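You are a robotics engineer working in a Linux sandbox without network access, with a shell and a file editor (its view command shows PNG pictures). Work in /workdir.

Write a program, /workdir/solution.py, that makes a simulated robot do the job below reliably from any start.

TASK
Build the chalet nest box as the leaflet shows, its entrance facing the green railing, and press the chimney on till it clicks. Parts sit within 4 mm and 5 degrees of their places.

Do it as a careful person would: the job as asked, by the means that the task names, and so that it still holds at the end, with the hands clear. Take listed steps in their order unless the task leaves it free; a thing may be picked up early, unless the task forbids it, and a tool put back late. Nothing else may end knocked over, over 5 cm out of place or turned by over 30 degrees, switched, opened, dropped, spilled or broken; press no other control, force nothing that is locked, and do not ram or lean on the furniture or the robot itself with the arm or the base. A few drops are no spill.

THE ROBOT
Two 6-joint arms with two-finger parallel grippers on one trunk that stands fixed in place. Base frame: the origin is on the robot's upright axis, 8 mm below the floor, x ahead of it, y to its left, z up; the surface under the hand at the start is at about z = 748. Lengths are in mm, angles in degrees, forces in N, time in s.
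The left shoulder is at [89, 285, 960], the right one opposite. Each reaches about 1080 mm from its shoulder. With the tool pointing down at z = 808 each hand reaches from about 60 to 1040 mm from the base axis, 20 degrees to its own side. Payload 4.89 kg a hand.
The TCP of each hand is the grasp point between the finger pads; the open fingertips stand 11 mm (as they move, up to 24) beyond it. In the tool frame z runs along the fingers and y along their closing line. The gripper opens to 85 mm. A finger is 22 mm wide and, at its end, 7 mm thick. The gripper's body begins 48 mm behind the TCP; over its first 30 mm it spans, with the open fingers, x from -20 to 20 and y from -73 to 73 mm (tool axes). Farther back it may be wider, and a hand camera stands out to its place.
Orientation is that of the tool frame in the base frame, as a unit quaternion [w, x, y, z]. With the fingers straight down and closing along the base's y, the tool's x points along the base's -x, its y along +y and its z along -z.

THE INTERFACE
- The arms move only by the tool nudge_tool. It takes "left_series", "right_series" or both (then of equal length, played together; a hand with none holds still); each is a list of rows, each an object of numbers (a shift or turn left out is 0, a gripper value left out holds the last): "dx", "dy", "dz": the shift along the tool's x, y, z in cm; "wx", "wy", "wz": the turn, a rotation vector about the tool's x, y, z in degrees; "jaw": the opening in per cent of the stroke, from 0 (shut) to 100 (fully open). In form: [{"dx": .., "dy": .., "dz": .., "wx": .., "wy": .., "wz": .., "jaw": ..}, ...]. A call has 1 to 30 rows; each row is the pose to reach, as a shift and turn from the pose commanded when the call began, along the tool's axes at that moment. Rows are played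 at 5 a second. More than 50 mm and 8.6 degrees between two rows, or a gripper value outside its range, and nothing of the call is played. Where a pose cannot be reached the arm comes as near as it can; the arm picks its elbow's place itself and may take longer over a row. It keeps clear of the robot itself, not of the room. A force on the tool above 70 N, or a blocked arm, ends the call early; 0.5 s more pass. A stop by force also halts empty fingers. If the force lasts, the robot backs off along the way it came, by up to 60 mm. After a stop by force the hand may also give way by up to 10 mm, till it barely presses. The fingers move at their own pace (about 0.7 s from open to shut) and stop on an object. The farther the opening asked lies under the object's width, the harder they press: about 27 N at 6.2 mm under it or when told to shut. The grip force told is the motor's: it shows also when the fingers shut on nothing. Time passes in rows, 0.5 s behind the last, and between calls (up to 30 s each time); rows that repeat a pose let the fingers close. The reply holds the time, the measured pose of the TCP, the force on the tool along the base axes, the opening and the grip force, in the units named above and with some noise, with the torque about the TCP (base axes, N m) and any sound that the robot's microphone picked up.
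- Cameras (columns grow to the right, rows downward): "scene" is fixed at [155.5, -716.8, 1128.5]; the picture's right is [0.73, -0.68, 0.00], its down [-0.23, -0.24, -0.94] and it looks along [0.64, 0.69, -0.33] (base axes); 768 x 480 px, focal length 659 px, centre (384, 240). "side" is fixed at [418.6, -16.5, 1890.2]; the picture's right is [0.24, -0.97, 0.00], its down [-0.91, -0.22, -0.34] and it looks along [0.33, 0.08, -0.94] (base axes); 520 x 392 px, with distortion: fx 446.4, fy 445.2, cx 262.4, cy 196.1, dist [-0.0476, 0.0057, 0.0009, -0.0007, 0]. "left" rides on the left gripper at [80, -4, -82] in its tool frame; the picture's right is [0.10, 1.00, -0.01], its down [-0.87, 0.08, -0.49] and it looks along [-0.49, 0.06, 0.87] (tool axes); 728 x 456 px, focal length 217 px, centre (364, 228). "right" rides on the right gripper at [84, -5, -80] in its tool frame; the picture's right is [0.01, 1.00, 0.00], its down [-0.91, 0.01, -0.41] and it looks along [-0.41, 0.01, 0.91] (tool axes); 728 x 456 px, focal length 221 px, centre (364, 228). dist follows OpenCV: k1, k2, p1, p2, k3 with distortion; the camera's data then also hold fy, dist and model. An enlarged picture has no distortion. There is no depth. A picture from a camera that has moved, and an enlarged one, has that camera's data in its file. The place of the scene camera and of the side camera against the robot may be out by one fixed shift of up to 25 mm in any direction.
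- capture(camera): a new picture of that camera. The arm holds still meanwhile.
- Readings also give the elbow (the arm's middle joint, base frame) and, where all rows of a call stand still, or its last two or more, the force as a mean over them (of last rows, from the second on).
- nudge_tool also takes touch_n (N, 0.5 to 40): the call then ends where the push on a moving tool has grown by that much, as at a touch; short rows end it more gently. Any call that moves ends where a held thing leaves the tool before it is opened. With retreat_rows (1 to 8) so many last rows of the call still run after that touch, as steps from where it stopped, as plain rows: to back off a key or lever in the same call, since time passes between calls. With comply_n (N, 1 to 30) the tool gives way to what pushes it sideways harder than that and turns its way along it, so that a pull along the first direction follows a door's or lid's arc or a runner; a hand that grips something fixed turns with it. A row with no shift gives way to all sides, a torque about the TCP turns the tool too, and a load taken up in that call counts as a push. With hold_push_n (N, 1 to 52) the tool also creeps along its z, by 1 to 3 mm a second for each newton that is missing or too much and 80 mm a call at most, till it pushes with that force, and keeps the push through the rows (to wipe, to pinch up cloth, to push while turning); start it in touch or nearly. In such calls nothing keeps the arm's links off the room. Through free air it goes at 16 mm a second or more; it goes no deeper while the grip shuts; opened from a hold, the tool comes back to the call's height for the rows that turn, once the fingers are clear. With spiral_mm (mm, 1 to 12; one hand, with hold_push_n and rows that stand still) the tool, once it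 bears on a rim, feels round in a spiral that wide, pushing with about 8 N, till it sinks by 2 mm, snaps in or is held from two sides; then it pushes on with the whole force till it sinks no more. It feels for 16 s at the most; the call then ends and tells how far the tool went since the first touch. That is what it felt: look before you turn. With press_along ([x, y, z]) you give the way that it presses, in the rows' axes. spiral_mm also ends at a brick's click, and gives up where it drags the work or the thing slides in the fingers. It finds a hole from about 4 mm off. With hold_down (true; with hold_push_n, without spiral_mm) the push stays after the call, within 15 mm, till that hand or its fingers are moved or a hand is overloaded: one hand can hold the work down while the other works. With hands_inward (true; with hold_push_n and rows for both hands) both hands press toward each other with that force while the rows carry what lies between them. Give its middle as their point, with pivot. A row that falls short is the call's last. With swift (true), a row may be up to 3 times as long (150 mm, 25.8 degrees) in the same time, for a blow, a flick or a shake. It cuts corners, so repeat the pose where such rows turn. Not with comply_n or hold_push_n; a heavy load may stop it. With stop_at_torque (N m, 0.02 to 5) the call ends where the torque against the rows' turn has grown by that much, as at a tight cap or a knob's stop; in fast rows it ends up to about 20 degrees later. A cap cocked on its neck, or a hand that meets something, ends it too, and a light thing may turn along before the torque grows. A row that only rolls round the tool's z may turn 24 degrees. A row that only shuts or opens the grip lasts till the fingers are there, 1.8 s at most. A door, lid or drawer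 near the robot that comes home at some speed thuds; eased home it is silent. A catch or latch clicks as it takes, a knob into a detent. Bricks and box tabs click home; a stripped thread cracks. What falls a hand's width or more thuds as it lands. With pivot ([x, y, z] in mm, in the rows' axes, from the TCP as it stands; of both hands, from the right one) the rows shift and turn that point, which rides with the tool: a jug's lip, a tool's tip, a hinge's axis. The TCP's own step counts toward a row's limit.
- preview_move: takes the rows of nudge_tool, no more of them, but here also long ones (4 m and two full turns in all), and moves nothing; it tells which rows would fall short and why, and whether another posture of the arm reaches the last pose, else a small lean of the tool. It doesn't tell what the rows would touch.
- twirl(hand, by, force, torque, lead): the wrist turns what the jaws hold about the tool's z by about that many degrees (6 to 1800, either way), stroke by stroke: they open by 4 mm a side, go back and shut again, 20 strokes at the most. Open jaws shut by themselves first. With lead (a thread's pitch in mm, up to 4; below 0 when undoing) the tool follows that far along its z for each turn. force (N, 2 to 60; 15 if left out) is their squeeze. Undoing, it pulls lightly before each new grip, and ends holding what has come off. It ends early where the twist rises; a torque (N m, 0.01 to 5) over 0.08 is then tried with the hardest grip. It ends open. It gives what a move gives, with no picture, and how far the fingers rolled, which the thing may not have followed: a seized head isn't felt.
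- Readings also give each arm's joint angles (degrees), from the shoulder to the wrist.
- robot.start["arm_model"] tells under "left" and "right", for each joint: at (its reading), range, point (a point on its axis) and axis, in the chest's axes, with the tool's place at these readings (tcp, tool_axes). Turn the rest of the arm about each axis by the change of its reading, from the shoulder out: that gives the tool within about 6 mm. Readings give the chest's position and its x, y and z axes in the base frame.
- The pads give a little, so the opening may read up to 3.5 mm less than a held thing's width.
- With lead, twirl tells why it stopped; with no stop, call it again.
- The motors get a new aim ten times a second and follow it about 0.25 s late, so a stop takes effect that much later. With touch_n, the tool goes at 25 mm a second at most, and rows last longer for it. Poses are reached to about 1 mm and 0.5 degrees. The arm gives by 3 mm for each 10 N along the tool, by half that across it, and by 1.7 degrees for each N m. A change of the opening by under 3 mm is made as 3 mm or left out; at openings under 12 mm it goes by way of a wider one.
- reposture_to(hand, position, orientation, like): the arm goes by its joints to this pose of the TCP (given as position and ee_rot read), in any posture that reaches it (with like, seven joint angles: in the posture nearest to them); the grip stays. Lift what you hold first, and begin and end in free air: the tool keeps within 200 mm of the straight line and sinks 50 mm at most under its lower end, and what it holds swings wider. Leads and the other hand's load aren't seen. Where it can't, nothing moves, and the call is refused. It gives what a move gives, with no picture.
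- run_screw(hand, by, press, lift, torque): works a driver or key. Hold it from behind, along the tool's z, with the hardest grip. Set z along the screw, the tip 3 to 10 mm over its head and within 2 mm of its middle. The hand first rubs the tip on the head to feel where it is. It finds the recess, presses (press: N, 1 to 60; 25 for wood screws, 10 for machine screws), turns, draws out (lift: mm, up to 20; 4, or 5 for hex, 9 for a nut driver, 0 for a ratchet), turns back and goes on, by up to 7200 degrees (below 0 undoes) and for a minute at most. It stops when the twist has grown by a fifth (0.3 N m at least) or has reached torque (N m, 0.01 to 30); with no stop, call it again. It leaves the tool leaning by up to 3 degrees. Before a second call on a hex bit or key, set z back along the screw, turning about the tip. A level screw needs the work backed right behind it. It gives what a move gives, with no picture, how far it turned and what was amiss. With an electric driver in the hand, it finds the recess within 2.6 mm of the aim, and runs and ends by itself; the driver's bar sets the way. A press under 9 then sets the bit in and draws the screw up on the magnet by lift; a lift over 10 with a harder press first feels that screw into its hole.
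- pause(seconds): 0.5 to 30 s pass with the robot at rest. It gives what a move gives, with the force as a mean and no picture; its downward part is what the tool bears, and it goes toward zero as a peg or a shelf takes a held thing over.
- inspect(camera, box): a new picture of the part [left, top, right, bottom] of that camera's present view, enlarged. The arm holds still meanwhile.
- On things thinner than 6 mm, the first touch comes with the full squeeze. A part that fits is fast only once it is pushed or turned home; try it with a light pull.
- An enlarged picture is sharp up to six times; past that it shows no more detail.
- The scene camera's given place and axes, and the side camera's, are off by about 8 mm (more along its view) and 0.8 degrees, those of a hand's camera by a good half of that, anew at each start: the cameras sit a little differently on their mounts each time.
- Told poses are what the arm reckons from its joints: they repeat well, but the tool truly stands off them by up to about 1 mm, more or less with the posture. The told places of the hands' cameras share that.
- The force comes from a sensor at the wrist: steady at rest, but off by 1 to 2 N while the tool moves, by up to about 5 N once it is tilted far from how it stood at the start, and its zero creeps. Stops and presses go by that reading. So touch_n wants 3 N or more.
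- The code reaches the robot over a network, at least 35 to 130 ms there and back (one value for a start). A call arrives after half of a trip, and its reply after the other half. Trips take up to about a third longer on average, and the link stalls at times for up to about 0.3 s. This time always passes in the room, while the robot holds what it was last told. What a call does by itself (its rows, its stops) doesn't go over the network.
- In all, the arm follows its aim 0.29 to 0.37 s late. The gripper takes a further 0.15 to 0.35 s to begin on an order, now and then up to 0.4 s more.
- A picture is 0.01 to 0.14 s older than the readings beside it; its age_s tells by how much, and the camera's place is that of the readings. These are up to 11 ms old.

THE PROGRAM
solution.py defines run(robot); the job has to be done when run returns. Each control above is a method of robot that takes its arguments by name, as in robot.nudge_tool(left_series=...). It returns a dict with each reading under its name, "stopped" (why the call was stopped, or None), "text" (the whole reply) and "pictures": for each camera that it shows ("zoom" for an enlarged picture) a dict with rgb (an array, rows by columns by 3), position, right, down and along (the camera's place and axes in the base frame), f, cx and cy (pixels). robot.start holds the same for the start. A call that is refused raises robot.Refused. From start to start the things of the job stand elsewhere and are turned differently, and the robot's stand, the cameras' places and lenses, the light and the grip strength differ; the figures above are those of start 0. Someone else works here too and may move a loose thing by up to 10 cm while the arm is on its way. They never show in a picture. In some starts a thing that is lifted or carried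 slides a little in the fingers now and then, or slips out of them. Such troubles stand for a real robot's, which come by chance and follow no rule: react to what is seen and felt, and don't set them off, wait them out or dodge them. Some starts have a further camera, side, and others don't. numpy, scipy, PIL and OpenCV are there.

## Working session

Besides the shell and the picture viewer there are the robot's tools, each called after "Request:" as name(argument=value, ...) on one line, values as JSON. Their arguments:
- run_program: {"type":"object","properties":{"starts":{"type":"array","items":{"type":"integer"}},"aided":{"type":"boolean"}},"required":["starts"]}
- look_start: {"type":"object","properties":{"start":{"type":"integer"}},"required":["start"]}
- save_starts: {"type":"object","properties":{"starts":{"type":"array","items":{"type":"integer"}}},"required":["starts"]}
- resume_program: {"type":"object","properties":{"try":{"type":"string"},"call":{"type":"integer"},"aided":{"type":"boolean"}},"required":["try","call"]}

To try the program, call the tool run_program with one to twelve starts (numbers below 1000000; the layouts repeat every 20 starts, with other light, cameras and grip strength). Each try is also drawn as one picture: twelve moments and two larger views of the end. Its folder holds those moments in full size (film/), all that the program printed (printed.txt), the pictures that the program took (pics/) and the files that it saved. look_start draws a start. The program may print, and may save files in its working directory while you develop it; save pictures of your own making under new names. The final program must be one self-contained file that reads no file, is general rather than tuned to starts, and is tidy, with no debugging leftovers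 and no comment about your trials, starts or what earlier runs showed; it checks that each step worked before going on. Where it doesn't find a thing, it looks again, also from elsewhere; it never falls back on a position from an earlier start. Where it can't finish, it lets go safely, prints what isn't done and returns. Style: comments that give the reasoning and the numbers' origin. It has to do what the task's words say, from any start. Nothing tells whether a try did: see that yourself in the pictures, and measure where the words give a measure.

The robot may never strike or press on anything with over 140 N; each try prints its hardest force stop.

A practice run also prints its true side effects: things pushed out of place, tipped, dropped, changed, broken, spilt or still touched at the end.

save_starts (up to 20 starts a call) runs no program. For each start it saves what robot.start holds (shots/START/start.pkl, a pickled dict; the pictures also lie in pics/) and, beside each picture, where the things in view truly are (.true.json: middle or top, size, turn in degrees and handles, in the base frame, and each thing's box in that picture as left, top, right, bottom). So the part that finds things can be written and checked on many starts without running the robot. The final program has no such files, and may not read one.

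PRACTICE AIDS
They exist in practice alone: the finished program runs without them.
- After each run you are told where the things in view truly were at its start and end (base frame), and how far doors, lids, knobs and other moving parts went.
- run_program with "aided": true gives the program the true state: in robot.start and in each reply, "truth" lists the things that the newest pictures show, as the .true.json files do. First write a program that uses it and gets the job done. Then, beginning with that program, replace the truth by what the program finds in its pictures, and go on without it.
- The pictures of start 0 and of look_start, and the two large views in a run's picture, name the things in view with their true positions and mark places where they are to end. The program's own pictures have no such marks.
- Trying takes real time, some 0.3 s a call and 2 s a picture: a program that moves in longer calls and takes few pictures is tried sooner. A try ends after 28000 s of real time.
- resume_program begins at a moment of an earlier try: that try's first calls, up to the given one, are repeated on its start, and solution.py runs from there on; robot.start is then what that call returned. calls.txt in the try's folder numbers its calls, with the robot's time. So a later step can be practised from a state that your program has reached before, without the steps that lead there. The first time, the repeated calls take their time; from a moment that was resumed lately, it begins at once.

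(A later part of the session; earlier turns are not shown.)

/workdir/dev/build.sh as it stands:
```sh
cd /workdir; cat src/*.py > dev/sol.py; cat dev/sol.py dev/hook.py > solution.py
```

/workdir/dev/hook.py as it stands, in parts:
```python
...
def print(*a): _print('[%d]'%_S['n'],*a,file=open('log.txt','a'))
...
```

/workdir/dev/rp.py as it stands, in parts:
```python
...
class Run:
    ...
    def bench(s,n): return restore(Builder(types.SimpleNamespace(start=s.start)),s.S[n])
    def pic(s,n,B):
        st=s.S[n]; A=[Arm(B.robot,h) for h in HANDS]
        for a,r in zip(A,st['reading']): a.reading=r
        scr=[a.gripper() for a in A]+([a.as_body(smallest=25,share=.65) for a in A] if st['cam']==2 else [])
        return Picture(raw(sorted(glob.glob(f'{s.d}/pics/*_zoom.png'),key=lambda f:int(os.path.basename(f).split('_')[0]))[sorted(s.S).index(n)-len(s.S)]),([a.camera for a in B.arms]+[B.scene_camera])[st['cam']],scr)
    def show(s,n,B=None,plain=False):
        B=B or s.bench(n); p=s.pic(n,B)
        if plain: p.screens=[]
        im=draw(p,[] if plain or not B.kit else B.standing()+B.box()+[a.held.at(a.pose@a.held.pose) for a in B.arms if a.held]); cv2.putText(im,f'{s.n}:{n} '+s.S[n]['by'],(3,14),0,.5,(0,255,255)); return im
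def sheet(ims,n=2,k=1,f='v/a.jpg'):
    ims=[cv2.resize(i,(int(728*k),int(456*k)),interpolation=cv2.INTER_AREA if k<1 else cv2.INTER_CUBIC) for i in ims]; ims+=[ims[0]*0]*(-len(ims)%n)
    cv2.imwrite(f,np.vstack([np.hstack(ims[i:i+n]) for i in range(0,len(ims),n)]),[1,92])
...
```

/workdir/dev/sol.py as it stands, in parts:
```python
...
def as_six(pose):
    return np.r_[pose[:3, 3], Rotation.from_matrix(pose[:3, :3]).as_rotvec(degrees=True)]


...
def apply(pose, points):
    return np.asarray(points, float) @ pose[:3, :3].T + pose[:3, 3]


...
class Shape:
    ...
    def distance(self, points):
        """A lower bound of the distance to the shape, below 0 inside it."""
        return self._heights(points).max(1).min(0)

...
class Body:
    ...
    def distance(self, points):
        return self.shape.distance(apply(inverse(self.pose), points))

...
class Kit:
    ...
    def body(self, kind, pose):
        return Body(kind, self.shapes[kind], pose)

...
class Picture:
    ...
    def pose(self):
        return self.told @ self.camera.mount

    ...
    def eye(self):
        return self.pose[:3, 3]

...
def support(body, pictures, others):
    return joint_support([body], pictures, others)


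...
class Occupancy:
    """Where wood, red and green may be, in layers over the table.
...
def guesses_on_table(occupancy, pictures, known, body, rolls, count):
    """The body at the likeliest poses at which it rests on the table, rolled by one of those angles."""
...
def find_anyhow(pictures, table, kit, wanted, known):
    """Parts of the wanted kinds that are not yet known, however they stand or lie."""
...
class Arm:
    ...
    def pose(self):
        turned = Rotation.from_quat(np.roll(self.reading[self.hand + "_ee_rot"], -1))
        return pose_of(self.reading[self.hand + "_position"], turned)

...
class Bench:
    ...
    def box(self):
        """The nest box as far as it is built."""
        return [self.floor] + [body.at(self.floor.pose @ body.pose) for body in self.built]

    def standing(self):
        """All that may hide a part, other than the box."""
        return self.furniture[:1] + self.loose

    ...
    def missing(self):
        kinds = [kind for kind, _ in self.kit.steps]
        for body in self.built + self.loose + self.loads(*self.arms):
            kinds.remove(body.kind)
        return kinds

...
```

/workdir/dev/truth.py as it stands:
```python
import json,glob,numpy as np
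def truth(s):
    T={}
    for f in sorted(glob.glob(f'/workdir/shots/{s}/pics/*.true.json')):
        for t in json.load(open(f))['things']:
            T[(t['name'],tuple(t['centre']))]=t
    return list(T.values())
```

```bash
cd /workdir && cat src/30_vision.py; cat dev/hook.py; cat dev/ed.py; cat dev/drops.py
```

```text
# ======================================================================================
# Pictures, and the fitting of a shape's edges to the edges in them
# ======================================================================================


def hue_of(rgb):
    """Colour without brightness; the offset keeps the grain of dark pixels down."""
    logs = np.log(np.asarray(rgb, np.float32) + 6.0)
    return np.stack([logs[..., 0] - logs[..., 1], logs[..., 1] - logs[..., 2]], -1)


class Camera:
    """What is learnt about one camera at this start."""

    def __init__(self):
        self.mount = np.eye(4)    # from the place it is told to have to its true place
        self.grey = None          # the hue in which it shows the table


class Picture:
    def __init__(self, data, camera, screens=()):
        self.camera = camera
        self.screens = list(screens)    # the robot's own hands, as they stood
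        self.rgb = cv2.GaussianBlur(np.asarray(data["rgb"], np.float32), (0, 0), 0.7)
        self.size = np.array(self.rgb.shape[1::-1])
        self.focal = data["f"]
        self.centre = np.array([data["cx"], data["cy"]]) - 0.5    # pixel 0 spans 0 to 1
        axes = np.array([data["right"], data["down"], data["along"]]).T
        self.told = pose_of(data["position"], Rotation.from_matrix(axes))

    @property
    def pose(self):
        return self.told @ self.camera.mount

    @property
    def eye(self):
        return self.pose[:3, 3]

    def project(self, points):
        local = apply(inverse(self.pose), points)
        depth = np.maximum(local[..., 2], 1.0)
        return self.centre + self.focal * local[..., :2] / depth[..., None], depth

    def rays(self, pixels):
        return unit(np.c_[(pixels - self.centre) / self.focal, np.ones(len(pixels))])

    def frames(self, points, border=3):
        pixels, depth = self.project(points)
        return (depth > 20) & (pixels > border).all(-1) & (pixels < self.size - 1 - border).all(-1)

    def shows(self, points, others=()):
        seen, eye = self.frames(points), self.eye
        for body in self.screens + list(others):
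            if seen.any():
                seen[seen] = ~body.hides(eye, points[seen])
        return seen

    def sample(self, pixels):
        """The colours at a two-dimensional array of pixels."""
        return cv2.remap(self.rgb, pixels.astype(np.float32), None, cv2.INTER_LINEAR,
                         borderMode=cv2.BORDER_REPLICATE)

    def likeness(self, rgb, colour):
        """How well colours suit a material (its number in COLOURS), from 0 to 1."""
        least, most, first, last = np.moveaxis(np.array(list(SECTORS.values()), np.float32)[colour], -1, 0)
        hue = hue_of(rgb) - self.camera.grey
        strength = np.hypot(hue[..., 0], hue[..., 1])
        angle = (np.degrees(np.arctan2(hue[..., 1], hue[..., 0])) + 90) % 360 - 90
        fits = (ramp(strength - least, 0.05) * ramp(most - strength, 0.05)
                * ramp(angle - first, 12) * ramp(last - angle, 12))
        return np.maximum(fits, self.glare(rgb) * (colour == COLOURS.index("pale")))

    def table_red(self):
        """The red of the table where it is well lit; the exposure differs from picture to picture."""
        rgb = self.rgb[::6, ::6].reshape(-1, 3)
        bare = (np.linalg.norm(hue_of(rgb) - self.camera.grey, axis=1) < 0.06) & (rgb[:, 1] > 60)
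        return np.percentile(rgb[bare, 0], 85) if bare.mean() > 0.05 else 255

    def glare(self, rgb):
        """In full light the tops of pale parts burn out and lose their hue, but they outshine the table."""
        return ramp(rgb[..., 0] - min(1.15 * self.table_red, 243), 12)


def ramp(value, width):
    """A soft step at 0."""
    return np.clip(value / width + 0.5, 0, 1)


class Edges:
    """For each visible edge point of a body, the picture's edges on a line across it."""

    # Brightness and two colour differences: shadows change the first alone, so it counts less.
    CHANNELS = np.array([[1 / 3, 1 / 3, 1 / 3], [1.5, -1.5, 0], [0, 1.5, -1.5]], np.float32)

    def __init__(self, picture, body, others, reach):
        shape, rotation = body.shape, body.pose[:3, :3]
        index, points, outward, outline = shape.contour(apply(inverse(body.pose), picture.eye))
        points = apply(body.pose, points)
        seen = picture.shows(points, others)
        self.picture, self.count = picture, int(seen.sum())
        self.index, self.points, self.outline = index[seen], points[seen], outline[seen]
        if not self.count:
            return
        self.outward = outward[seen] @ rotation.T
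        self.pixels = picture.project(self.points)[0]
        along = unit(picture.project(self.points + shape.tangent[self.index] @ rotation.T)[0] - self.pixels)
        step = picture.project(self.points + self.outward)[0] - self.pixels
        step -= along * dot(step, along)[:, None]
        self.per_mm = np.linalg.norm(step, axis=1)
        self.across = unit(step)
        self.half = int(np.clip(reach * np.median(self.per_mm), 3, 90)) + 3
        line = np.arange(-self.half, self.half + 1)
        pixels = self.pixels[:, None] + line[None, :, None] * self.across[:, None]
        rgb = sum(picture.sample(pixels + side * along[:, None]) for side in (-1.2, 0, 1.2)) / 3
        slope = np.linalg.norm(np.gradient(rgb @ self.CHANNELS.T, axis=1), axis=2)

        # An edge is a peak of the slope, placed between pixels by a parabola.  It counts by its
        # contrast, and by how well the colour just inside it suits the part.
        before, after = np.roll(slope, 1, 1), np.roll(slope, -1, 1)
        contrast = slope / (rgb.mean(2) + 30)
        peak = (slope > before) & (slope >= after) & (np.abs(line) < self.half - 1)
        inside = picture.likeness(np.roll(rgb, 2, 1), shape.edge_colour[self.index][:, None])
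        self.merit = peak * contrast ** 2 / (contrast ** 2 + 0.04 ** 2) * (0.1 + 0.9 * inside)
        place = line + 0.5 * (after - before) / np.maximum(2 * slope - before - after, 1e-6)
        best = np.argsort(-self.merit, axis=1)[:, :6]
        self.peak_merit = np.take_along_axis(self.merit, best, 1)
        self.peak_offset = np.take_along_axis(place * peak, best, 1) / self.per_mm[:, None]

    def rates(self, frame):
        """How each edge point moves outward (mm) per mm and degree of a motion in that frame."""
        lever = np.radians(np.cross(self.points - frame[:3, 3], self.outward))
        return np.hstack([self.outward @ frame[:3, :3], lever @ frame[:3, :3]])

    def match(self, expected, tolerance):
        """The offset (mm) of the best edge near each expected offset, and how good it is."""
        spread = np.hypot(tolerance, 0.7 / self.per_mm)[:, None]
        merit = self.peak_merit * np.exp(-0.5 * ((self.peak_offset - np.reshape(expected, (-1, 1))) / spread) ** 2)
        best = merit.argmax(1)[:, None]
        return np.take_along_axis(self.peak_offset, best, 1)[:, 0], np.take_along_axis(merit, best, 1)[:, 0]

    def weights(self, merit):
        """1 / variance.  Where a crease shows depends on the light, so outlines count more."""
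        return merit / (np.where(self.outline, 0.4, 0.9) ** 2 + (0.6 / self.per_mm) ** 2)

    def votes(self, offsets, tolerance):
        """The summed merit of the edges near each row of offsets (trials x points, mm)."""
        blur = max(tolerance * np.median(self.per_mm), 0.8)
        soft = cv2.GaussianBlur(self.merit.astype(np.float32), (2 * int(3 * blur) + 1, 1), blur)
        soft = np.minimum(soft * blur * 2.5, 1) * np.where(self.outline, 1, 0.4)[:, None].astype(np.float32)
        soft[:, [0, -1]] = 0
        column = np.clip(offsets * self.per_mm.astype(np.float32) + self.half + 0.5, 0, 2 * self.half)
        return soft[np.arange(self.count), column.astype(np.int32)].sum(1)


def settle(edges, rates, doubt, start, drift, tolerances):
    """Robust least squares for parameters that move the edges at the given rates.

    `doubt` is each parameter's standard deviation before the pictures, `drift` how far it has
    already been taken from that first guess.
    """
    answer, firmness = np.array(start, float), 1 / np.square(doubt)
    for tolerance in tolerances:
        matrix, pull = np.diag(firmness), -firmness * drift
        for found, rate in zip(edges, rates):
            offset, merit = found.match(rate @ answer, tolerance)
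            weighted = rate.T * found.weights(merit)
            matrix, pull = matrix + weighted @ rate, pull + weighted @ offset
        answer = np.linalg.solve(matrix, pull)
    return answer


def best_trial(edges, rates, spans, steps, tolerance):
    """The best parameters on a grid, which a nearby wrong edge cannot trap."""
    trials = lattice(*[np.arange(-int(span / step), int(span / step) + 1) * step
                       for span, step in zip(spans, steps)]).astype(np.float32)
    score = sum(found.votes(trials @ rate.T.astype(np.float32), tolerance) for found, rate in zip(edges, rates))
    return trials[np.argmax(score * (1 - 0.01 * np.square(trials / spans).sum(1)))]


# Standard deviations (mm, degrees) along and about x, y, z before a fit.
ON_TABLE = np.array([10, 10, 0.05, 0.01, 0.01, 10])
FREE = np.array([10, 10, 10, 10, 10, 10.0])


def edges_in(pictures, body, others, reach):
    found = [Edges(picture, body, others, reach) for picture in pictures]
    return [edges for edges in found if edges.count >= 6]


def fit_motion(bodies, pictures, others, frame, doubt, search=None):
    """The motion (in the base frame) that lays the bodies' edges on those in the pictures.

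    `search` is how far each of the six motions in `frame` is tried on a grid first.
    """
    moved, drift = np.eye(4), np.zeros(6)
    rounds = [(2.5, (1.2, 0.9, 0.7, 0.5)), (1.5, (0.5, 0.4, 0.4))]
    if search is not None:
        search = np.array(search, float)
        tried = np.flatnonzero(search)
        lever = np.repeat([1, np.radians(0.7 * bodies[0].shape.radius)], 3)[tried]
        # The grid is as fine as about 4000 trials allow.
        step = max(1.0, (np.prod(2 * search[tried] * lever) / 4000) ** (1 / len(tried)))
        rounds.insert(0, (np.linalg.norm(search[tried] * lever), (step, step, 0.7 * step)))
    for reach, tolerances in rounds:
        now = [body.at(moved @ body.pose) for body in bodies]
        edges = [found for body in now for found in edges_in(pictures, body, without(now, body) + others, reach)]
        if not edges:
            break
        rates, start = [found.rates(moved @ frame) for found in edges], np.zeros(6)
        if search is not None:
            start[tried] = best_trial(edges, [rate[:, tried] for rate in rates], search[tried],
                                      step / lever, 0.6 * step)
            search = None
        change = settle(edges, rates, doubt, start, drift, tolerances)
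        drift += change
        moved = moved @ frame @ motion(change) @ inverse(frame)
    return moved


def fit(body, pictures, others, doubt, search=None):
    """One body, fitted by motions in a level frame at its middle that is headed along it."""
    frame = shift(*body.middle) @ turn(z=heading(body.pose[:3, 0]))
    return body.at(fit_motion([body], pictures, others, frame, doubt, search) @ body.pose)


def colour_votes(body, pictures, others):
    """How well each visible point of the body's surface has its colour."""
    shape, votes = body.shape, []
    normals = shape.skin_normal @ body.pose[:3, :3].T
    points = apply(body.pose, shape.skin) + normals
    for picture in pictures:
        seen = dot(normals, unit(picture.eye - points)) > 0.25
        seen[seen] = picture.shows(points[seen], [body] + list(others))
        if seen.any():
            rgb = picture.sample(picture.project((points - normals)[seen])[0][None])[0]
            votes += list(picture.likeness(rgb, shape.skin_colour[seen]))
    return votes


def well_seen(body, pictures, others):
    """A free view shows about 0.4 of a part's surface."""
    return len(colour_votes(body, pictures, others)) > 0.25 * len(body.shape.skin)


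def joint_support(bodies, pictures, others):
    """How well the pictures bear out what they show of the bodies, by outline and colour: 0 to 1."""
    merits, votes = [0, 0, 0], [0]    # a few points alone prove nothing
    for body in bodies:
        around = without(bodies, body) + others
        votes += colour_votes(body, pictures, around)
        for found in edges_in(pictures, body, around, 1.5):
            merits += list(found.match(0, 0.5)[1][found.outline])
    return np.mean(merits) * np.mean(votes)


def support(body, pictures, others):
    return joint_support([body], pictures, others)


def best_pictures(pictures, body, count):
    """Those that show the most of the body, and largest."""
    points = apply(body.pose, body.shape.skin[::3])

    def worth(picture):
        return picture.shows(points).mean() ** 2 * picture.focal ** 0.5 / np.linalg.norm(picture.eye - body.middle)

    return sorted(pictures, key=worth)[-count:]




# ---- dev hooks ----
import time as _t, pickle as _pk, sys as _sys
np.set_printoptions(suppress=True,precision=1,linewidth=200)
_S={'n':0,'pics':[],'log':[]}
def _wrap(cls,name,after=None,before=None):
    f=getattr(cls,name)
    def g(self,*a,**k):
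        b=before(self,*a,**k) if before else None
        r=f(self,*a,**k)
        if after: after(self,r,b,*a,**k)
        return r
    setattr(cls,name,g)
def _bl(B): return [(b.kind,b.pose.copy()) for b in B]
def _state(B):
    return dict(n=_S['n'],mount=[c.mount for c in [a.camera for a in B.arms]+[B.scene_camera]],grey=[c.grey for c in [a.camera for a in B.arms]+[B.scene_camera]],scale=B.kit and B.kit.scale,table=B.table,floor=B.floor and B.floor.pose,loose=_bl(B.loose),built=_bl(B.built),leafsize=B.furniture and B.furniture[0].shape.high[1],leaflet=B.furniture and B.furniture[0].pose,
      held=[a.held and _bl([a.held])[0] for a in B.arms],aim=[a.aim for a in B.arms],reading=[{k:v for k,v in a.reading.items() if k.startswith(a.hand)} for a in B.arms])
def _pic(B,r,b,*a,**k):
    s=_state(B); s['cam']=([a.camera for a in B.arms]+[B.scene_camera]).index(r.camera); s['by']=_sys._getframe(2).f_code.co_name; _pk.dump(s,open('states.pkl','ab'))
_wrap(Bench,'look',_pic); _wrap(Bench,'watch',_pic)
_print=print
def print(*a): _print('[%d]'%_S['n'],*a,file=open('log.txt','a'))
def _sv(B,r,b):
    print('survey scale %.3f'%B.kit.scale,'table',as_six(B.table)[[0,1,2,5]],'leaflet',as_six(inverse(B.table)@B.furniture[0].pose)[[0,1,5]],'missing',B.missing(),[as_six(c.mount) for c in [a.camera for a in B.arms]+[B.scene_camera]],'cpu %.0f'%_t.process_time())
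_wrap(Bench,'survey',_sv)
_wrap(Bench,'take_stock',lambda B,r,b,P: print('stock: missing',B.missing(),'new',[(p.kind,p.middle.round(),p.pose[2,:3].round(1),'%.2f'%support(p,best_pictures(P,p,4),without(B.loose,p)+B.box())) for p in B.loose if p not in b],'gone',[(p.kind,p.middle) for p in b if p not in B.loose]),lambda B,*a,**k:list(B.loose))
_wrap(Builder,'pick',lambda B,r,b,p,*a:print('  picked d',as_six(inverse(b)@p.part.pose),'gap',p.arm.gap,'sup %.2f'%_S['sup']),lambda B,p,*a:(print('PICK',p.part.kind,p.part.middle,p.arm.hand,'cost %.0f pitch %.0f lean %d gap %.0f'%(p.cost,np.degrees(np.arcsin(p.hold.tool[2,0])),p.lean,p.gap),p.hold.tool[:3,3]),p.part.pose)[1])
_wrap(Builder,'measure',lambda B,r,b,arm,*a:print('  meas floor',as_six(inverse(b[0])@B.floor.pose)[[0,1,2,5]],'held',as_six(inverse(b[1])@arm.held.pose),'sup %.2f'%_S['sup'],'box',_S.get('box')),lambda B,arm,*a:(B.floor.pose,arm.held.pose))
_wrap(Bench,'follow_box',lambda B,r,b,*a:_S.update(box='%.2f'%np.mean(_S['log'])),lambda B,*a:_S['log'].clear())
_wrap(Builder,'sight',lambda B,r,b,*a:print('  sight',r,*['%.2f'%x for x in _S['log']]),lambda B,*a:_S['log'].clear())
_wrap(Builder,'lower',lambda B,r,b,arm,place,span:print('  down',B.offset(arm,place),'aim',min([as_six(inverse(B.steps_left()[0][1]@t)@place)[[0,1,5]] for t in twists(arm.held.kind)],key=lambda s:abs(s[2])),'F',arm.force,r))
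_wrap(Builder,'confirm',lambda B,r,b,kind,place,*a:print('  confirm %.2f'%_S['sup'],as_six(inverse(B.floor.pose@place)@_S['body'].pose),'box',_S['box'],'' if len(B.built)>b else 'NOT BUILT'),lambda B,*a:len(B.built))
for _n in ('hand_over','set_aside','press_chimney'): _wrap(Builder,_n,None,lambda B,*a,_n=_n:print(_n.upper()))
_wrap(Builder,'take',None,lambda B,p:p.arm or print('GET_AT',p.part.kind,p.part.middle))
def _pl(A,r,b,*a,**k):
    x=[l for l in A.reading['text'].split('\n') if not l.startswith(('left','right','chest','t:')) and 'as much as was asked' not in l]
    if x: print('  !!',x)
_wrap(Arm,'play',_pl)
_support=joint_support
def joint_support(*a,**k):
    _S['sup']=_support(*a,**k); _S['body']=a[0][0]; _S['log'].append(_S['sup']); return _S['sup']
class _R:
    def __init__(s,r): s.r=r; s.start=r.start; s.Refused=r.Refused
    def __getattr__(s,n):
        def f(**k): _S['n']+=1; return getattr(s.r,n)(**k)
        return f
_run=run
def run(robot): _run(_R(robot)); print('END cpu %.0f'%_t.process_time())

def sub(f,*pairs):
    f='/workdir/src/'+f; s=open(f).read()
    for a,b in zip(pairs[::2],pairs[1::2]):
        if isinstance(a,tuple):
            i=s.index(a[0]); j=len(s) if a[1] is None else s.index(a[1],i); s=s[:i]+b+s[j:]
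        else:
            assert s.count(a)==1,(s.count(a),a); s=s.replace(a,b)
    open(f,'w').write(s)

HARDEST=125
_play=Arm.play; _D={'done':set(),'B':None,'plan':{}}
_wrap(Bench,'survey',lambda B,r,b:_D.update(B=B,rng=np.random.default_rng(int(B.table[0,3]*1000))))
def _drop(self,poses,gap=None,**k):
    B=_D['B']
    if B and self.held and not k and gap is None:
        f=_sys._getframe(1); names=[]
        while f: names.append(f.f_code.co_name); f=f.f_back
        n=len(B.built); rng=_D['rng']
        if n not in _D['plan']: _D['plan'][n]=rng.choice(['no','pick','seat'],p=[.66,.12,.22] if n<10 else [.45,.2,.35])
        w=_D['plan'][n]
        if w in names and (w=='pick' or 'fly' in names):
            _D['plan'][n]='no'; i=int(rng.integers(0,len(poses)))
            if w=='pick': _play(self,poses[:i+1])
            elif i: _play(self,poses[:i])
            held,self.held=self.held,None; at=held.at(self.pose@held.pose).middle
            _play(self,poses[i:i+(1 if w=='pick' else 4)],self.gap+14)
            print('DROP',held.kind,w,at.round(),'over floor' if B.over_floor(held.at(self.pose@held.pose)) else '')
            raise Trouble('dropped',held.at(self.pose@held.pose).middle)
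    return _play(self,poses,gap,**k)
Arm.play=_drop
```

```bash
cd /workdir && cat dev/data.py | head -60; ls runs/031*; N=40 python dev/sm.py 031
```

```text
import sys; sys.path.insert(0,'/workdir/dev')
import json,glob,os
from sol import *
import sol
from truth import truth
def raw(f):
    d=json.load(open(f[:-4]+'.json')); d['rgb']=cv2.imread(f)[...,::-1].copy(); return d
def make_kit(s): return Kit(s).shapes
def true_bodies(T,kit,s):
    B=[]
    for t in T:
        n=t['name']; yaw=t['yaw']+(-90 if n in('nest box floor',) else 90 if n=='roof board' else 0); n=n.replace('nest box ','')
        sh=kit[n]; B.append(Body(n,sh,shift(*t['centre'][:2],t['foot_top_z'][0])@turn(z=yaw)@shift(-sh.middle[0],0,0)))
    return B
def true_scale(T):
    N={'nest box floor':[190,230],'long log':[180],'short log':[150],'ridge beam':[200]}
    return np.mean([t['size'][i]/v for t in {t['name']:t for t in T}.values() if t['name'] in N for i,v in enumerate(N[t['name']])])
def draw(p,B,k=1,hues=None):
    im=cv2.resize(np.clip(p.rgb[...,::-1],0,255).astype(np.uint8),None,fx=k,fy=k,interpolation=cv2.INTER_CUBIC)
    for b in B:
        i,pts,o,ol=b.shape.contour(apply(inverse(b.pose),p.eye)); pts=apply(b.pose,pts); s=p.shows(pts,[c for c in B if c is not b])
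        for uv,l in zip(p.project(pts[s])[0],ol[s]): cv2.circle(im,tuple(((uv+.5)*k*16-8).astype(int).tolist()),12,(255,255,0) if l else (255,0,255),-1,cv2.LINE_AA,4)
    for g in p.screens:
        for pr in g.shape.prisms:
            uv,d=p.project(apply(g.pose,pr.corners))
            if d.min()>5: cv2.polylines(im,[cv2.convexHull((uv*k).astype(np.int32))],True,(0,200,0))
    return im
RUNS=['runs/004_start19']+sorted(glob.glob('runs/005_start*'))
def load_run(d):
    n=int(d.split('start')[1]); cams={h:Camera() for h in HANDS}; P=[]
    st={}
    for h in HANDS:
        import pickle
        p=Picture(raw(f"{d}/pics/000_{h}.png"),cams[h]); pos=pickle.load(open(f'shots/{n%20}/start.pkl','rb'))[h+'_position']
        if n>19: q=json.load(open(f'{d}/pics/00{5 if h=="left" else 6}_{h}.json'))['position']; q0=json.load(open(f'{d}/pics/00{2 if h=="left" else 3}_{h}.json'))['position']; sg=SIDE[h]; oy=sg*(q[0]-700); ox=sg*(q[1]-q0[1]+oy); pos=p.told[:3,3]+[ox,-oy,1090-q0[2]]
        st[h]=inverse(p.told)@shift(*pos)@turn(y=180)
    g=gripper_shape(85); nz=0
    for f in sorted(glob.glob(d+'/pics/*.png')):
        b=os.path.basename(f)[:-4]; i,c=b.split('_')
        if i=='000' or c=='scene': continue
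        z=c=='zoom'
        if z: c=HANDS[nz//5]; nz+=1
        p=Picture(raw(f),cams[c]); p.screens=[Body('hand',g,p.told@st[c],2.5)]; p.hand=c; p.name=b; P.append(p)
    return n,cams,P
def load_cal(d):
    import pickle
    n,cams,P=load_run(d); c=pickle.load(open('dev/cal0.pkl','rb'))[d]
    for h in HANDS: cams[h].mount=c['mount'][h]; cams[h].grey=c['grey'][h]
    return n,cams,P
calls.txt
film
film.png
log.txt
pics
printed.txt
solution.py
states.pkl
== 031_start31 scale 9 min sight 9.00 meas 9.00 box 0.54 conf 0.03 downs 0 maxcost 9  
   [288] GET_AT short log [922.5 -54.6 764.9]
   [294] the short log had to be pushed free
   [303] confirm 0.06 [4.1 -3.4 -5.2 -0.1 -4.7 1.7] box 0.62 NOT BUILT
   [303] stock: missing [] new [short log, [927., -54., 763.], [-0. , -0.8, 0.7], 0.69] gone []
   [304] GET_AT short log [926.5 -53.7 763.5]
   [310] the short log had to be pushed free
   [318] stock: missing [short log] new [] gone []
   [336] stock: missing [] new [short log, [914., -57., 764.], [-0. , 1. , 0.1], 0.53] gone []
   [336] GET_AT short log [913.9 -56.6 764.2]
   [343] the short log had to be pushed free
   [352] confirm 0.03 [-1.4 -0.6 -2.5 0. -1.7 0.2] box 0.61 NOT BUILT
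   [352] stock: missing [short log] new [] gone []
   [371] no short log is to be seen
   [381] confirm 0.08 [-1.8 0.6 -2.8 -0.2 2.5 0. ] box 0.54 NOT BUILT
   [381] stock: missing [short log] new [] gone []
   [400] stock: missing [] new [short log, [914., -56., 758.], [-0. , 0.9, 0.3], 0.54] gone []
   [400] GET_AT short log [914. -56.4 757.6]
   [408] the short log had to be pushed free
   [417] stock: missing [short log] new [] gone []
```

```bash
cd /workdir && sh dev/build.sh && cat src/60_plans.py; grep -i -n "short log" runs/031_start31/printed.txt | head; tail -30 runs/031_start31/printed.txt | cut -c1-300
```

```text
# ======================================================================================
# Choosing a hold on a part, and a way through the air
# ======================================================================================

HOVER = 75.0    # a part lifted so far clears the tallest loose part, a 60 mm gable
ABOVE = 24.0    # over the mouth of its joint, a part has room even if it has slid in the fingers
JOINT_DEPTH = {"long log": 20, "short log": 20, "entrance gable": 20, "plain gable": 20,
               "ridge beam": 15, "roof board": PEG_LENGTH, "chimney": TENON}
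JOINT_SPAN = {"long log": CORNER_X, "short log": CORNER_Y, "entrance gable": CORNER_Y, "plain gable": CORNER_Y,
              "ridge beam": CORNER_X, "roof board": CORNER_X, "chimney": 0}

# Where the fingers take a part: y of the held strip, its width, heights of the fingertips over
# the part's foot, and places along it.  Logs are held deep, so that they cannot rock; gables
# above the entrance; boards by the batten; the chimney by its overhanging cap.
ALONG = (0, 20, -20, 36, -36, 52, -52, 68, -68, 84, -84)
LOG_HOLDS = [(0, 14, (15, 27), ALONG)]
GABLE_HOLDS = [(0, 14, (31,), (0, 15, -15)), (0, 14, (14,), (46, -46))]
HOLDS = {"long log": LOG_HOLDS, "short log": LOG_HOLDS, "entrance gable": GABLE_HOLDS, "plain gable": GABLE_HOLDS,
         "ridge beam": [(0, 14, (10, 20), ALONG)], "roof board": [(BATTEN_Y, 14, (10,), (0, 15, -15))],
         "chimney": [(0, 32, (20,), (0,))]}
# A part that has fallen flat is taken by its foot and top: their distance, and places along it.
FLAT_HOLDS = {"long log": (LOG_HEIGHT, ALONG), "short log": (LOG_HEIGHT, ALONG), "ridge beam": (RIDGE_HEIGHT, ALONG),
              "entrance gable": (59.5, (0,)), "plain gable": (59.5, (0,))}
EDGE_DEPTH = 9.0    # so far a slanting finger gets under the edge of a board that lies on its batten
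SPARE, LEAST_SPARE = 12.0, 6.0    # the fingers open so much wider than the part
PITCHES = (0, 12, -12, 24, -24, 35, -35, 45, -45, 55, -55, 62, 69)
# Angles by which the fingers may be off the held faces, and the mm per degree that they then open wider.
LEANS = {**dict.fromkeys(HOLDS, ((0, 8, -8, 16, -16, 23, -23), 1.3)), "roof board": ((0, 4, -4, 8, -8, 12, -12), 0.5),
         "chimney": ((0, 8, -8, 16, -16, 24, -24, 32, -32), 0.4)}
EDGE_LEANS = ((0, 12, -12, 24, -24, 32, -32, 40, -40), 0.4)

Hold = namedtuple("Hold", "cost tool width")    # the tool's pose in the part's frame
Plan = namedtuple("Plan", "cost arm part hold lean gap")
Shove = namedtuple("Shove", "cost arm tool stroke drags")
NO_WAY = 1000.0
HANDY = np.array([520.0, 0.0])    # where both hands reach well


def twists(kind):
    """The turns about its upright after which a part is the same as before."""
    return [turn(z=yaw) for yaw in range(0, 360, {"chimney": 90, "roof board": 360}.get(kind, 180))]


def holds_on(kit, kind, strip, width, heights, places, best=0):
    """Holds on a strip (a frame with y across it).  Pitching the hand over it stretches the reach."""
    width, heights, places = (np.multiply(size, kit.scale) for size in (width, heights, places))
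    shape, spheres = kit.shapes[kind], hand_spheres(width + 10)
    for yaw, pitch, height, x in itertools.product(range(0, 360, 90 if kind == "chimney" else 180),
                                                   PITCHES, heights, places[np.abs(places) < shape.high[0]]):
        # The pads' middle, 10 mm behind their 22 mm wide ends, lies so far over their lowest corner.
        rise = 10 * np.cos(np.radians(pitch)) + 11 * np.sin(np.radians(abs(pitch)))
        tool = (kit.scaled(strip) @ shift(x, 0, height + rise) @ turn(z=yaw) @ turn(y=180 + pitch)
                @ shift(z=10 - fingertip(width)))
        cost = abs(pitch) * (1 + abs(pitch) / 60) + 0.7 * abs(abs(x) - best) + 2 * (height - heights[0])
        if kind == "roof board":    # pitched toward the camera, it would hide the box
            cost += 0.5 * max(-pitch - 12, 0)
        if (shape.distance(apply(tool, spheres[:, :3])) > spheres[:, 3]).all():
            yield Hold(cost + 2 * max(abs(x) - 40, 0), tool, width)


@functools.cache
def holds(kit, kind, flat=False):
    """All holds on a part that stands, or that lies flat; the plainest come first."""
    if flat and kind == "chimney":    # on its side or on its cap, it is taken by its shaft
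        strips = [(shift(z=14) @ turn(*about) @ shift(z=-14), 28, (12,), (0,), 0)
                  for about in ((90, 0), (-90, 0), (0, 90), (0, -90), (180, 0))]
    elif flat and kind == "roof board":    # upside down or on end, it is taken by an edge, beside the batten
        strips = [(turn(z=yaw) @ shift(0, half - EDGE_DEPTH, 4) @ turn(x=-90), 8, (0,), (0,) + places, 0)
                  for yaws, half, places in (((0, 180), 58, (45, -45)), ((90, 270), 100, (32, -32))) for yaw in yaws]
    elif flat:    # 36 mm off the middle leaves the middle to the other hand
        width, places = FLAT_HOLDS[kind]
        strips = [(shift(0, y, width / 2) @ turn(x=90 * np.sign(y)), width, (3.5, 8), places, 36) for y in THICK]
    else:
        strips = [(shift(y=y), *rest) for y, *rest in HOLDS[kind]]
    return sorted((hold for strip in strips for hold in holds_on(kit, kind, *strip)), key=lambda hold: hold.cost)


def on_foot_and_top(tool):
    """Whether the fingers close along the part's upright, with the tool so in the part's frame."""
    return abs(tool[2, 1]) > 0.5


def taking(part, hold, lean):
    """The tool's pose, and the way back from there, which is as upright as the held faces allow.

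    Leaning fingers tip a narrow part on its foot's edge as they shut.  At a board they lean
    about the lower fingertip, which has to stay over it; the board turns as it is lifted.
    """
    if part.kind == "chimney":    # it is turned instead, and small enough to be drawn toward the arm
        tool = part.pose @ turn(z=lean) @ hold.tool
        return tool, -tool[:3, 2]
    if part.kind == "roof board" and on_foot_and_top(hold.tool):    # the lower finger levers the edge up
        pivot = [0, np.sign(lean) * hold.width / 2, fingertip(hold.width) - EDGE_DEPTH]
        tool = part.pose @ hold.tool @ turned_about(pivot, [-lean], shift(y=-lean * EDGE_LEANS[1] / 2))
        return tool, -tool[:3, 2]
    out, height = (hold.width / 2 + 13, 10) if part.kind == "roof board" else (hold.width / 2, 0)
    pivot = [0, hold.tool[1, 3] - np.sign(lean) * out, height]
    across = (part.pose @ hold.tool)[:3, 1]
    return part.pose @ turned_about(pivot, [lean], hold.tool), unit(UP - across[2] * across)


def access_cost(arm, tool, way, gap, obstacles, held=None):
    """What speaks against coming to this pose in a straight line from tool + way.

    The weights make a millimetre of missing room as bad as 4 degrees of pitch, and keep the
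    arm off the ends of its reach and roll, and on its own side, where there is a choice.
    """
    poses = np.array([shift(*way * share) @ tool for share in (0, 0.15, 0.35, 0.65, 1)])
    if not arm.reaches(poses).all():
        return np.inf
    room = arm.clearance(poses, gap, obstacles, held).min()
    if room < 1.2:
        return np.inf
    return (0.6 * max(arm.stretch(poses).max() - 775, 0) + 4 * max(7 - room, 0) + 20 * max(2.5 - room, 0)
            + 0.6 * max(np.abs(arm.roll(poses)).max() - 130, 0) + 0.02 * abs(arm.roll(tool))
            + 0.03 * abs(tool[1, 3] - arm.base[1]))


def placing_cost(arm, kind, goal, hold, obstacles):
    """What speaks against setting a part so held at the goal, and the goal's easiest twist."""
    way = goal[:3, 2] * (JOINT_DEPTH[kind] + ABOVE)
    return min(((access_cost(arm, goal @ twist @ hold.tool, way, hold.width + SPARE, obstacles), twist)
                for twist in twists(kind)), key=lambda option: option[0])


def hardest_placing(arms, kit, floor, furniture):
    """The cost of the harder roof board with the floor so: at the far slope the hand has to lean back."""
    box = [floor] + [kit.body(kind, floor.pose @ place) for kind, place in kit.steps]
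    return max(min(hold.cost + placing_cost(arm, body.kind, body.pose, hold, furniture + box[:i])[0]
                   for hold in holds(kit, body.kind) for arm in arms)
               for i, body in enumerate(box) if body.kind == "roof board")


def plan_transfer(arms, kit, part, goal, obstacles):
    """The easiest way to take the part up and, if a goal is given, to set it there in that hold."""
    best = Plan(NO_WAY, None, part, None, 0, 0)
    choice = [(hold, LEANS[part.kind]) for hold in holds(kit, part.kind)]
    if goal is None and tilt(part.pose) > 30:
        leans = EDGE_LEANS if part.kind == "roof board" else ((0,), 0)
        choice += [(hold._replace(cost=hold.cost + 100), leans) for hold in holds(kit, part.kind, flat=True)]
    for (hold, (leans, wider)), arm in itertools.product(choice, arms):
        if hold.cost >= best.cost or arm.stretch(part.pose @ hold.tool) > MOST_STRETCH + 5 * max(leans):
            continue    # no lean makes up for that
        placing = 0 if goal is None else placing_cost(arm, part.kind, goal, hold, obstacles)[0]
        for lean, spare in itertools.product(leans, (SPARE, LEAST_SPARE)):
            cost = hold.cost + placing + 4 * abs(lean) + 2.5 * (SPARE - spare)
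            if cost < best.cost:
                (tool, way), gap = taking(part, hold, lean), hold.width + spare + wider * abs(lean)
                cost += access_cost(arm, tool, HOVER * way, gap, obstacles) if tilt(tool) > 112 else np.inf
                # Fingers that open wide must not straddle anything else.
                if cost < best.cost and all(arm.clearance(tool[None], less, obstacles) > 0
                                            for less in np.arange(gap - 15, hold.width, -15)):
                    best = Plan(cost, arm, part, hold, lean, gap)
    return best


def pokes(arms, point, obstacles, yaws=(0, 45, 90, 135)):
    """Ways (cost, arm, tool) to bring the lowest corner of the shut fingertips down to a point."""
    for arm, pitch, yaw in itertools.product(arms, (0, 10, 20, 30, 45), yaws):
        tool = turn(z=heading(point - arm.base)) @ turn(y=180 - pitch) @ turn(z=yaw)
        corners = apply(tool, lattice((-11, 11), (-7, 7), [fingertip(0)]))
        tool = shift(*point - corners[corners[:, 2] < corners[:, 2].min() + 0.1].mean(0)) @ tool
        cost = pitch + access_cost(arm, tool, -HOVER * tool[:3, 2], 0, obstacles)
        if cost < NO_WAY:
            yield cost, arm, tool


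def plan_shove(arms, kit, part, table, obstacles):
    """A stroke of the shut fingers that slides a wedged or far part to where it can be taken."""
    best = Shove(NO_WAY, None, None, None, False)
    outline, plumb = apply(part.pose, part.shape.edge), part.middle + np.outer(np.arange(120), UP)
    for length, yaw in itertools.product((40, 80, 130), range(0, 360, 90)):
        way = turn(z=heading(part.pose[:3, 0]) + yaw)[:3, 0]
        moved = part.at(shift(*length * way) @ part.pose)
        swept = np.vstack([outline + step * way for step in range(10, length + 1, 10)])
        if (to_table_edge(table, moved.corners) < min(25, to_table_edge(table, part.corners))
                or any(body.distance(swept).min() < min(body.distance(outline).min(), 0) - 4 for body in obstacles)):
            continue
        then = (length / 2 + min(plan_transfer(arms, kit, moved, None, obstacles).cost, NO_WAY / 2)
                - length * way[:2] @ unit(HANDY - part.middle[:2]))
        # The fingertips come down 20 mm behind it, and low enough to catch a part that lies flat.
        behind = part.middle + way * (((part.corners - part.middle) @ way).min() - 20)
        behind[2] = part.corners[:, 2].min() + 4
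        shoves = [Shove(*poke, (length + 12) * way, False) for poke in pokes(arms, behind, obstacles + [part])]
        # Where there is no room for that, they press on it and drag it.
        shoves = shoves or [Shove(cost + 100, arm, tool, length * way, True) for cost, arm, tool
                            in pokes(arms, plumb[np.argmax(part.distance(plumb) > 0)], obstacles)]
        for shove in shoves:
            cost = shove.cost + then + access_cost(shove.arm, shove.tool, shove.stroke, 0, obstacles)
            if cost < best.cost:
                best = shove._replace(cost=cost)
    return best


def plan_handover(giver, taker, kit, spot, obstacles):
    """A pose for the giver and a hold for the taker, both hands leaning 45 degrees toward the part."""
    part = giver.held
    in_part = giver.as_body(smallest=0, grown=4).at(inverse(part.pose))
    spheres = hand_spheres(2 * THICK[1] + 2 * SPARE)
    free = [hold for hold in holds(kit, part.kind)
            if (in_part.distance(apply(hold.tool, spheres[:, :3])) > spheres[:, 3] + 3).all()][:6]
    along_fingers = turn(z=90 - heading(inverse(part.pose)[:3, 2])) @ shift(*-part.shape.middle)
    options = []
    for yaw in range(-60, 61, 20):
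        pose = shift(*spot) @ turn(z=yaw + 90 + 90 * giver.side) @ turn(x=-45) @ along_fingers
        tool = pose @ inverse(part.pose)
        cost = access_cost(giver, tool, 0 * UP, giver.gap, obstacles, part) + 0.2 * abs(yaw)
        around = obstacles + [giver.as_body(tool)]
        options += [(cost + hold.cost + access_cost(taker, pose @ hold.tool, HOVER * pose[:3, 2],
                                                    hold.width + 2 * SPARE, around), tool, hold) for hold in free]
    return min(options, key=lambda option: option[0], default=(np.inf, None, None))


class Mouths:
    """Where the two ends of a joint may truly lie, and so where to aim next.

    The pictures tell the joint's place to about 0.7 mm; the parts under its two ends each have
    0.8 mm of play besides.  An end that is aimed within 0.9 mm goes in; rounded edges lead
    some in from twice as far.
    """

    def __init__(self, half_span):
        dice = np.random.default_rng(0)
        self.half_span = half_span
        self.guesses = 0.7 * dice.standard_t(4, (3000, 1, 2)) + dice.uniform(-0.8, 0.8, (3000, 2, 2)) * (half_span > 0)
        self.belief = np.ones(len(self.guesses))

    def _misses(self, x, y, yaw):
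        sway = np.radians(yaw) * self.half_span
        return np.abs(self.guesses - [[x, y - sway], [x, y + sway]]).max(2)

    def next_aim(self, tried, caught):
        """(x, y, yaw) to try, after those ends caught with the part standing as `tried`."""
        misses = self._misses(*tried)
        self.belief *= np.where(np.where(caught, misses > 0.9, misses < 1.8), 1, 0.1).prod(1)
        steps = np.arange(-4, 4.1, 0.4)
        return max(lattice(steps, steps, (0, -0.4, 0.4) if self.half_span else (0,)),
                   key=lambda aim: (self._misses(*aim) < 0.9).all(1) @ self.belief)


def route(arm, goal, gap, obstacles, berth):
    """Poses to the goal that keep clear of everything, by the shortest chain of straight legs."""
    ends = np.array([arm.aim, goal])
    room = arm.clearance(ends, gap, obstacles, arm.held) - 1
    stretch = max(MOST_STRETCH, arm.stretch(ends).max()) + 2

    def free(poses):
        """The way keeps that berth; where an end is tighter, it has to gain it within 200 mm."""
        away = np.linalg.norm(poses[:, None, :3, 3] - ends[:, :3, 3], axis=2)
        needed = np.minimum((room + berth * away / 200).min(1), berth)
        return (arm.stretch(poses) < stretch) & (arm.clearance(poses, gap, obstacles, arm.held) > needed)

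    # Corners lie beside and over the ends, never lower, and not close to the trunk.
    sideways = (-220, -70, 0, 70, 220)
    corners = np.array([shift(*offset) @ pose for end in ends for pose in (end, arm.posed(end[:3, 3], -UP, arm.roll(end)))
                        for offset in lattice(sideways, sideways, (10, 50, 110, 200, 320))])
    corners = np.vstack([ends, corners[free(corners) & (corners[:, 0, 3] > 330)]])
    marks = np.c_[corners[:, :3, 3], 150 * corners[:, :3, 2], 0.5 * arm.roll(corners)]
    distinct = np.r_[0, 1, 2 + np.unique(marks[2:] // 10, axis=0, return_index=True)[1]]
    corners, lengths = corners[distinct], cdist(marks[distinct], marks[distinct]) + 30

    @functools.cache
    def passable(i, j):
        return all(free(arm.way(corners[i], corners[j], *steps)).all() for steps in ((60, 20), (12, 4)))

    for _ in range(600):
        before, chain = dijkstra(lengths, indices=1, return_predecessors=True)[1], [0]
        while before[chain[-1]] >= 0:
            chain.append(before[chain[-1]])
        legs = list(zip(chain, chain[1:]))
        blocked = [leg for leg in legs if not passable(*leg)]
        if not blocked:
            return np.vstack([arm.way(corners[i], corners[j]) for i, j in legs]) if legs else None
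        for i, j in blocked:    # other legs from these corners are then doubtful, too
            lengths[i, j] = lengths[j, i] = np.inf
            lengths[[i, j]] += 25
    return None
```

```bash
cd /workdir && cat > /tmp/t.py <<'E'
import sys; sys.path.insert(0,'dev')
from rp import *
R=Run('031_31'); print(sorted(R.S))
B=R.bench(318); P=[R.pic(n,B) for n in sorted(R.S) if 310<n<=318]
known=B.standing()+B.box()
import sol
_ov=sol.overlap
def ov(a,b,share=.08):
    r=_ov(a,b,share)
    if r and b.kind=='leaflet' and a.kind!='trial' and sys._getframe(2).f_code.co_name=='sift':
        print('OV',a.kind,a.middle,a.pose[2,:3],[(x.distance(apply(y.pose, y.shape.skin - 3 * y.shape.skin_normal)) < 0).mean() for x,y in ((a,b),(b,a))],len(b.shape.skin),support(a,P,known))
    return r
sol.overlap=ov
print(find_anyhow(P,B.table,B.kit,B.missing(),known))
L=B.furniture[0]; print(as_six(L.pose),L.shape.corners, as_six(B.table))
occ=Occupancy(P,B.table,known)
for g in guesses_on_table(occ,P,known,B.kit.body('short log',np.eye(4)),(90,),6): print(g.middle,support(g,P,known),[(x.distance(apply(y.pose, y.shape.skin - 3 * y.shape.skin_normal)) < 0).mean() for x,y in ((g,L),(L,g))])
sheet([R.show(n,B) for n in sorted(R.S) if 310<n<=318])
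E
python /tmp/t.py
```

```text
[296, 298, 300, 302, 303, 304, 312, 314, 316, 318, 320, 322, 324, 326, 329, 331, 334, 336, 345, 347, 349, 351, 352, 353, 355, 357, 359, 361, 364, 366, 369, 371, 374, 376, 378, 380, 381, 382, 385, 387, 389, 391, 394, 396, 398, 400, 411, 413, 415, 417]
OV short log [913.3 -56.1 751.8] [0. 1. 0.] [np.float64(0.004885993485342019), np.float64(0.09183673469387756)] 614 0.709256250009955
OV short log [913.3 -56.1 751.8] [-0. -1.  0.] [np.float64(0.004885993485342019), np.float64(0.09183673469387756)] 614 0.709256217172217
OV short log [913.5 -56.  751.6] [-0. -1.  0.] [np.float64(0.004885993485342019), np.float64(0.08673469387755102)] 614 0.7296374669960046
OV short log [913.5 -56.1 751.6] [-0. -1.  0.] [np.float64(0.004885993485342019), np.float64(0.09183673469387756)] 614 0.7296234825534557
OV short log [913.5 -56.  751.6] [0. 1. 0.] [np.float64(0.004885993485342019), np.float64(0.08673469387755102)] 614 0.7296406249387061
OV short log [913.5 -56.  751.6] [-0. -1.  0.] [np.float64(0.004885993485342019), np.float64(0.08673469387755102)] 614 0.7295731222974948
OV short log [913.3 -56.1 751.8] [0. 1. 0.] [np.float64(0.004885993485342019), np.float64(0.09183673469387756)] 614 0.7103855413457376
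OV short log [913.3 -56.1 751.8] [-0. -1.  0.] [np.float64(0.004885993485342019), np.float64(0.09183673469387756)] 614 0.7103855289114996
OV short log [913.5 -56.  751.6] [-0. -1.  0.] [np.float64(0.004885993485342019), np.float64(0.08673469387755102)] 614 0.7295616661937923
OV short log [913.5 -56.  751.6] [-0. -1.  0.] [np.float64(0.004885993485342019), np.float64(0.08673469387755102)] 614 0.7295571636566254
OV short log [913.5 -56.  751.6] [0. 1. 0.] [np.float64(0.004885993485342019), np.float64(0.08673469387755102)] 614 0.729532374718741
OV short log [913.5 -56.  751.6] [0. 1. 0.] [np.float64(0.004885993485342019), np.float64(0.08673469387755102)] 614 0.7294668852011164
[]
[903.4  81.9 742.6   0.    0.    8.8] [[   0.  -203.7    0. ]
 [ 146.6 -203.7  254.5]
 [ 200.  -203.7    0. ]
 [   0.   203.7    0. ]
 [ 146.6  203.7  254.5]
 [ 200.   203.7    0. ]] [701.3  50.4 744.5   0.    0.    9. ]
[913.3 -56.1 751.8] 0.7092562500099546 [np.float64(0.004885993485342019), np.float64(0.09183673469387756)]
[913.3 -56.1 751.8] 0.709256250009955 [np.float64(0.004885993485342019), np.float64(0.09183673469387756)]
[905.  -14.3 751.8] 0.12280476742266722 [np.float64(0.003257328990228013), np.float64(0.08673469387755102)]
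[905.  -14.3 751.8] 0.12280476742266705 [np.float64(0.003257328990228013), np.float64(0.08673469387755102)]
[903.2 -58.  751.8] 0.1708968821672291 [np.float64(0.0), np.float64(0.04081632653061224)]
[903.2 -58.  751.8] 0.17089688216722856 [np.float64(0.0), np.float64(0.04081632653061224)]
[1190.9 -475.7  751.8] 0.029328923080430967 [np.float64(0.0), np.float64(0.0)]
[1190.9 -475.7  751.8] 0.029328923080431137 [np.float64(0.0), np.float64(0.0)]
[916.4 -82.6 751.8] 0.061017942105559865 [np.float64(0.008143322475570033), np.float64(0.18877551020408162)]
[916.4 -82.6 751.8] 0.06101794210555989 [np.float64(0.008143322475570033), np.float64(0.18877551020408162)]
[921.4 -98.3 751.8] 0.09100969206881247 [np.float64(0.008143322475570033), np.float64(0.08163265306122448)]
[921.4 -98.3 751.8] 0.09100969206881251 [np.float64(0.008143322475570033), np.float64(0.08163265306122448)]
```

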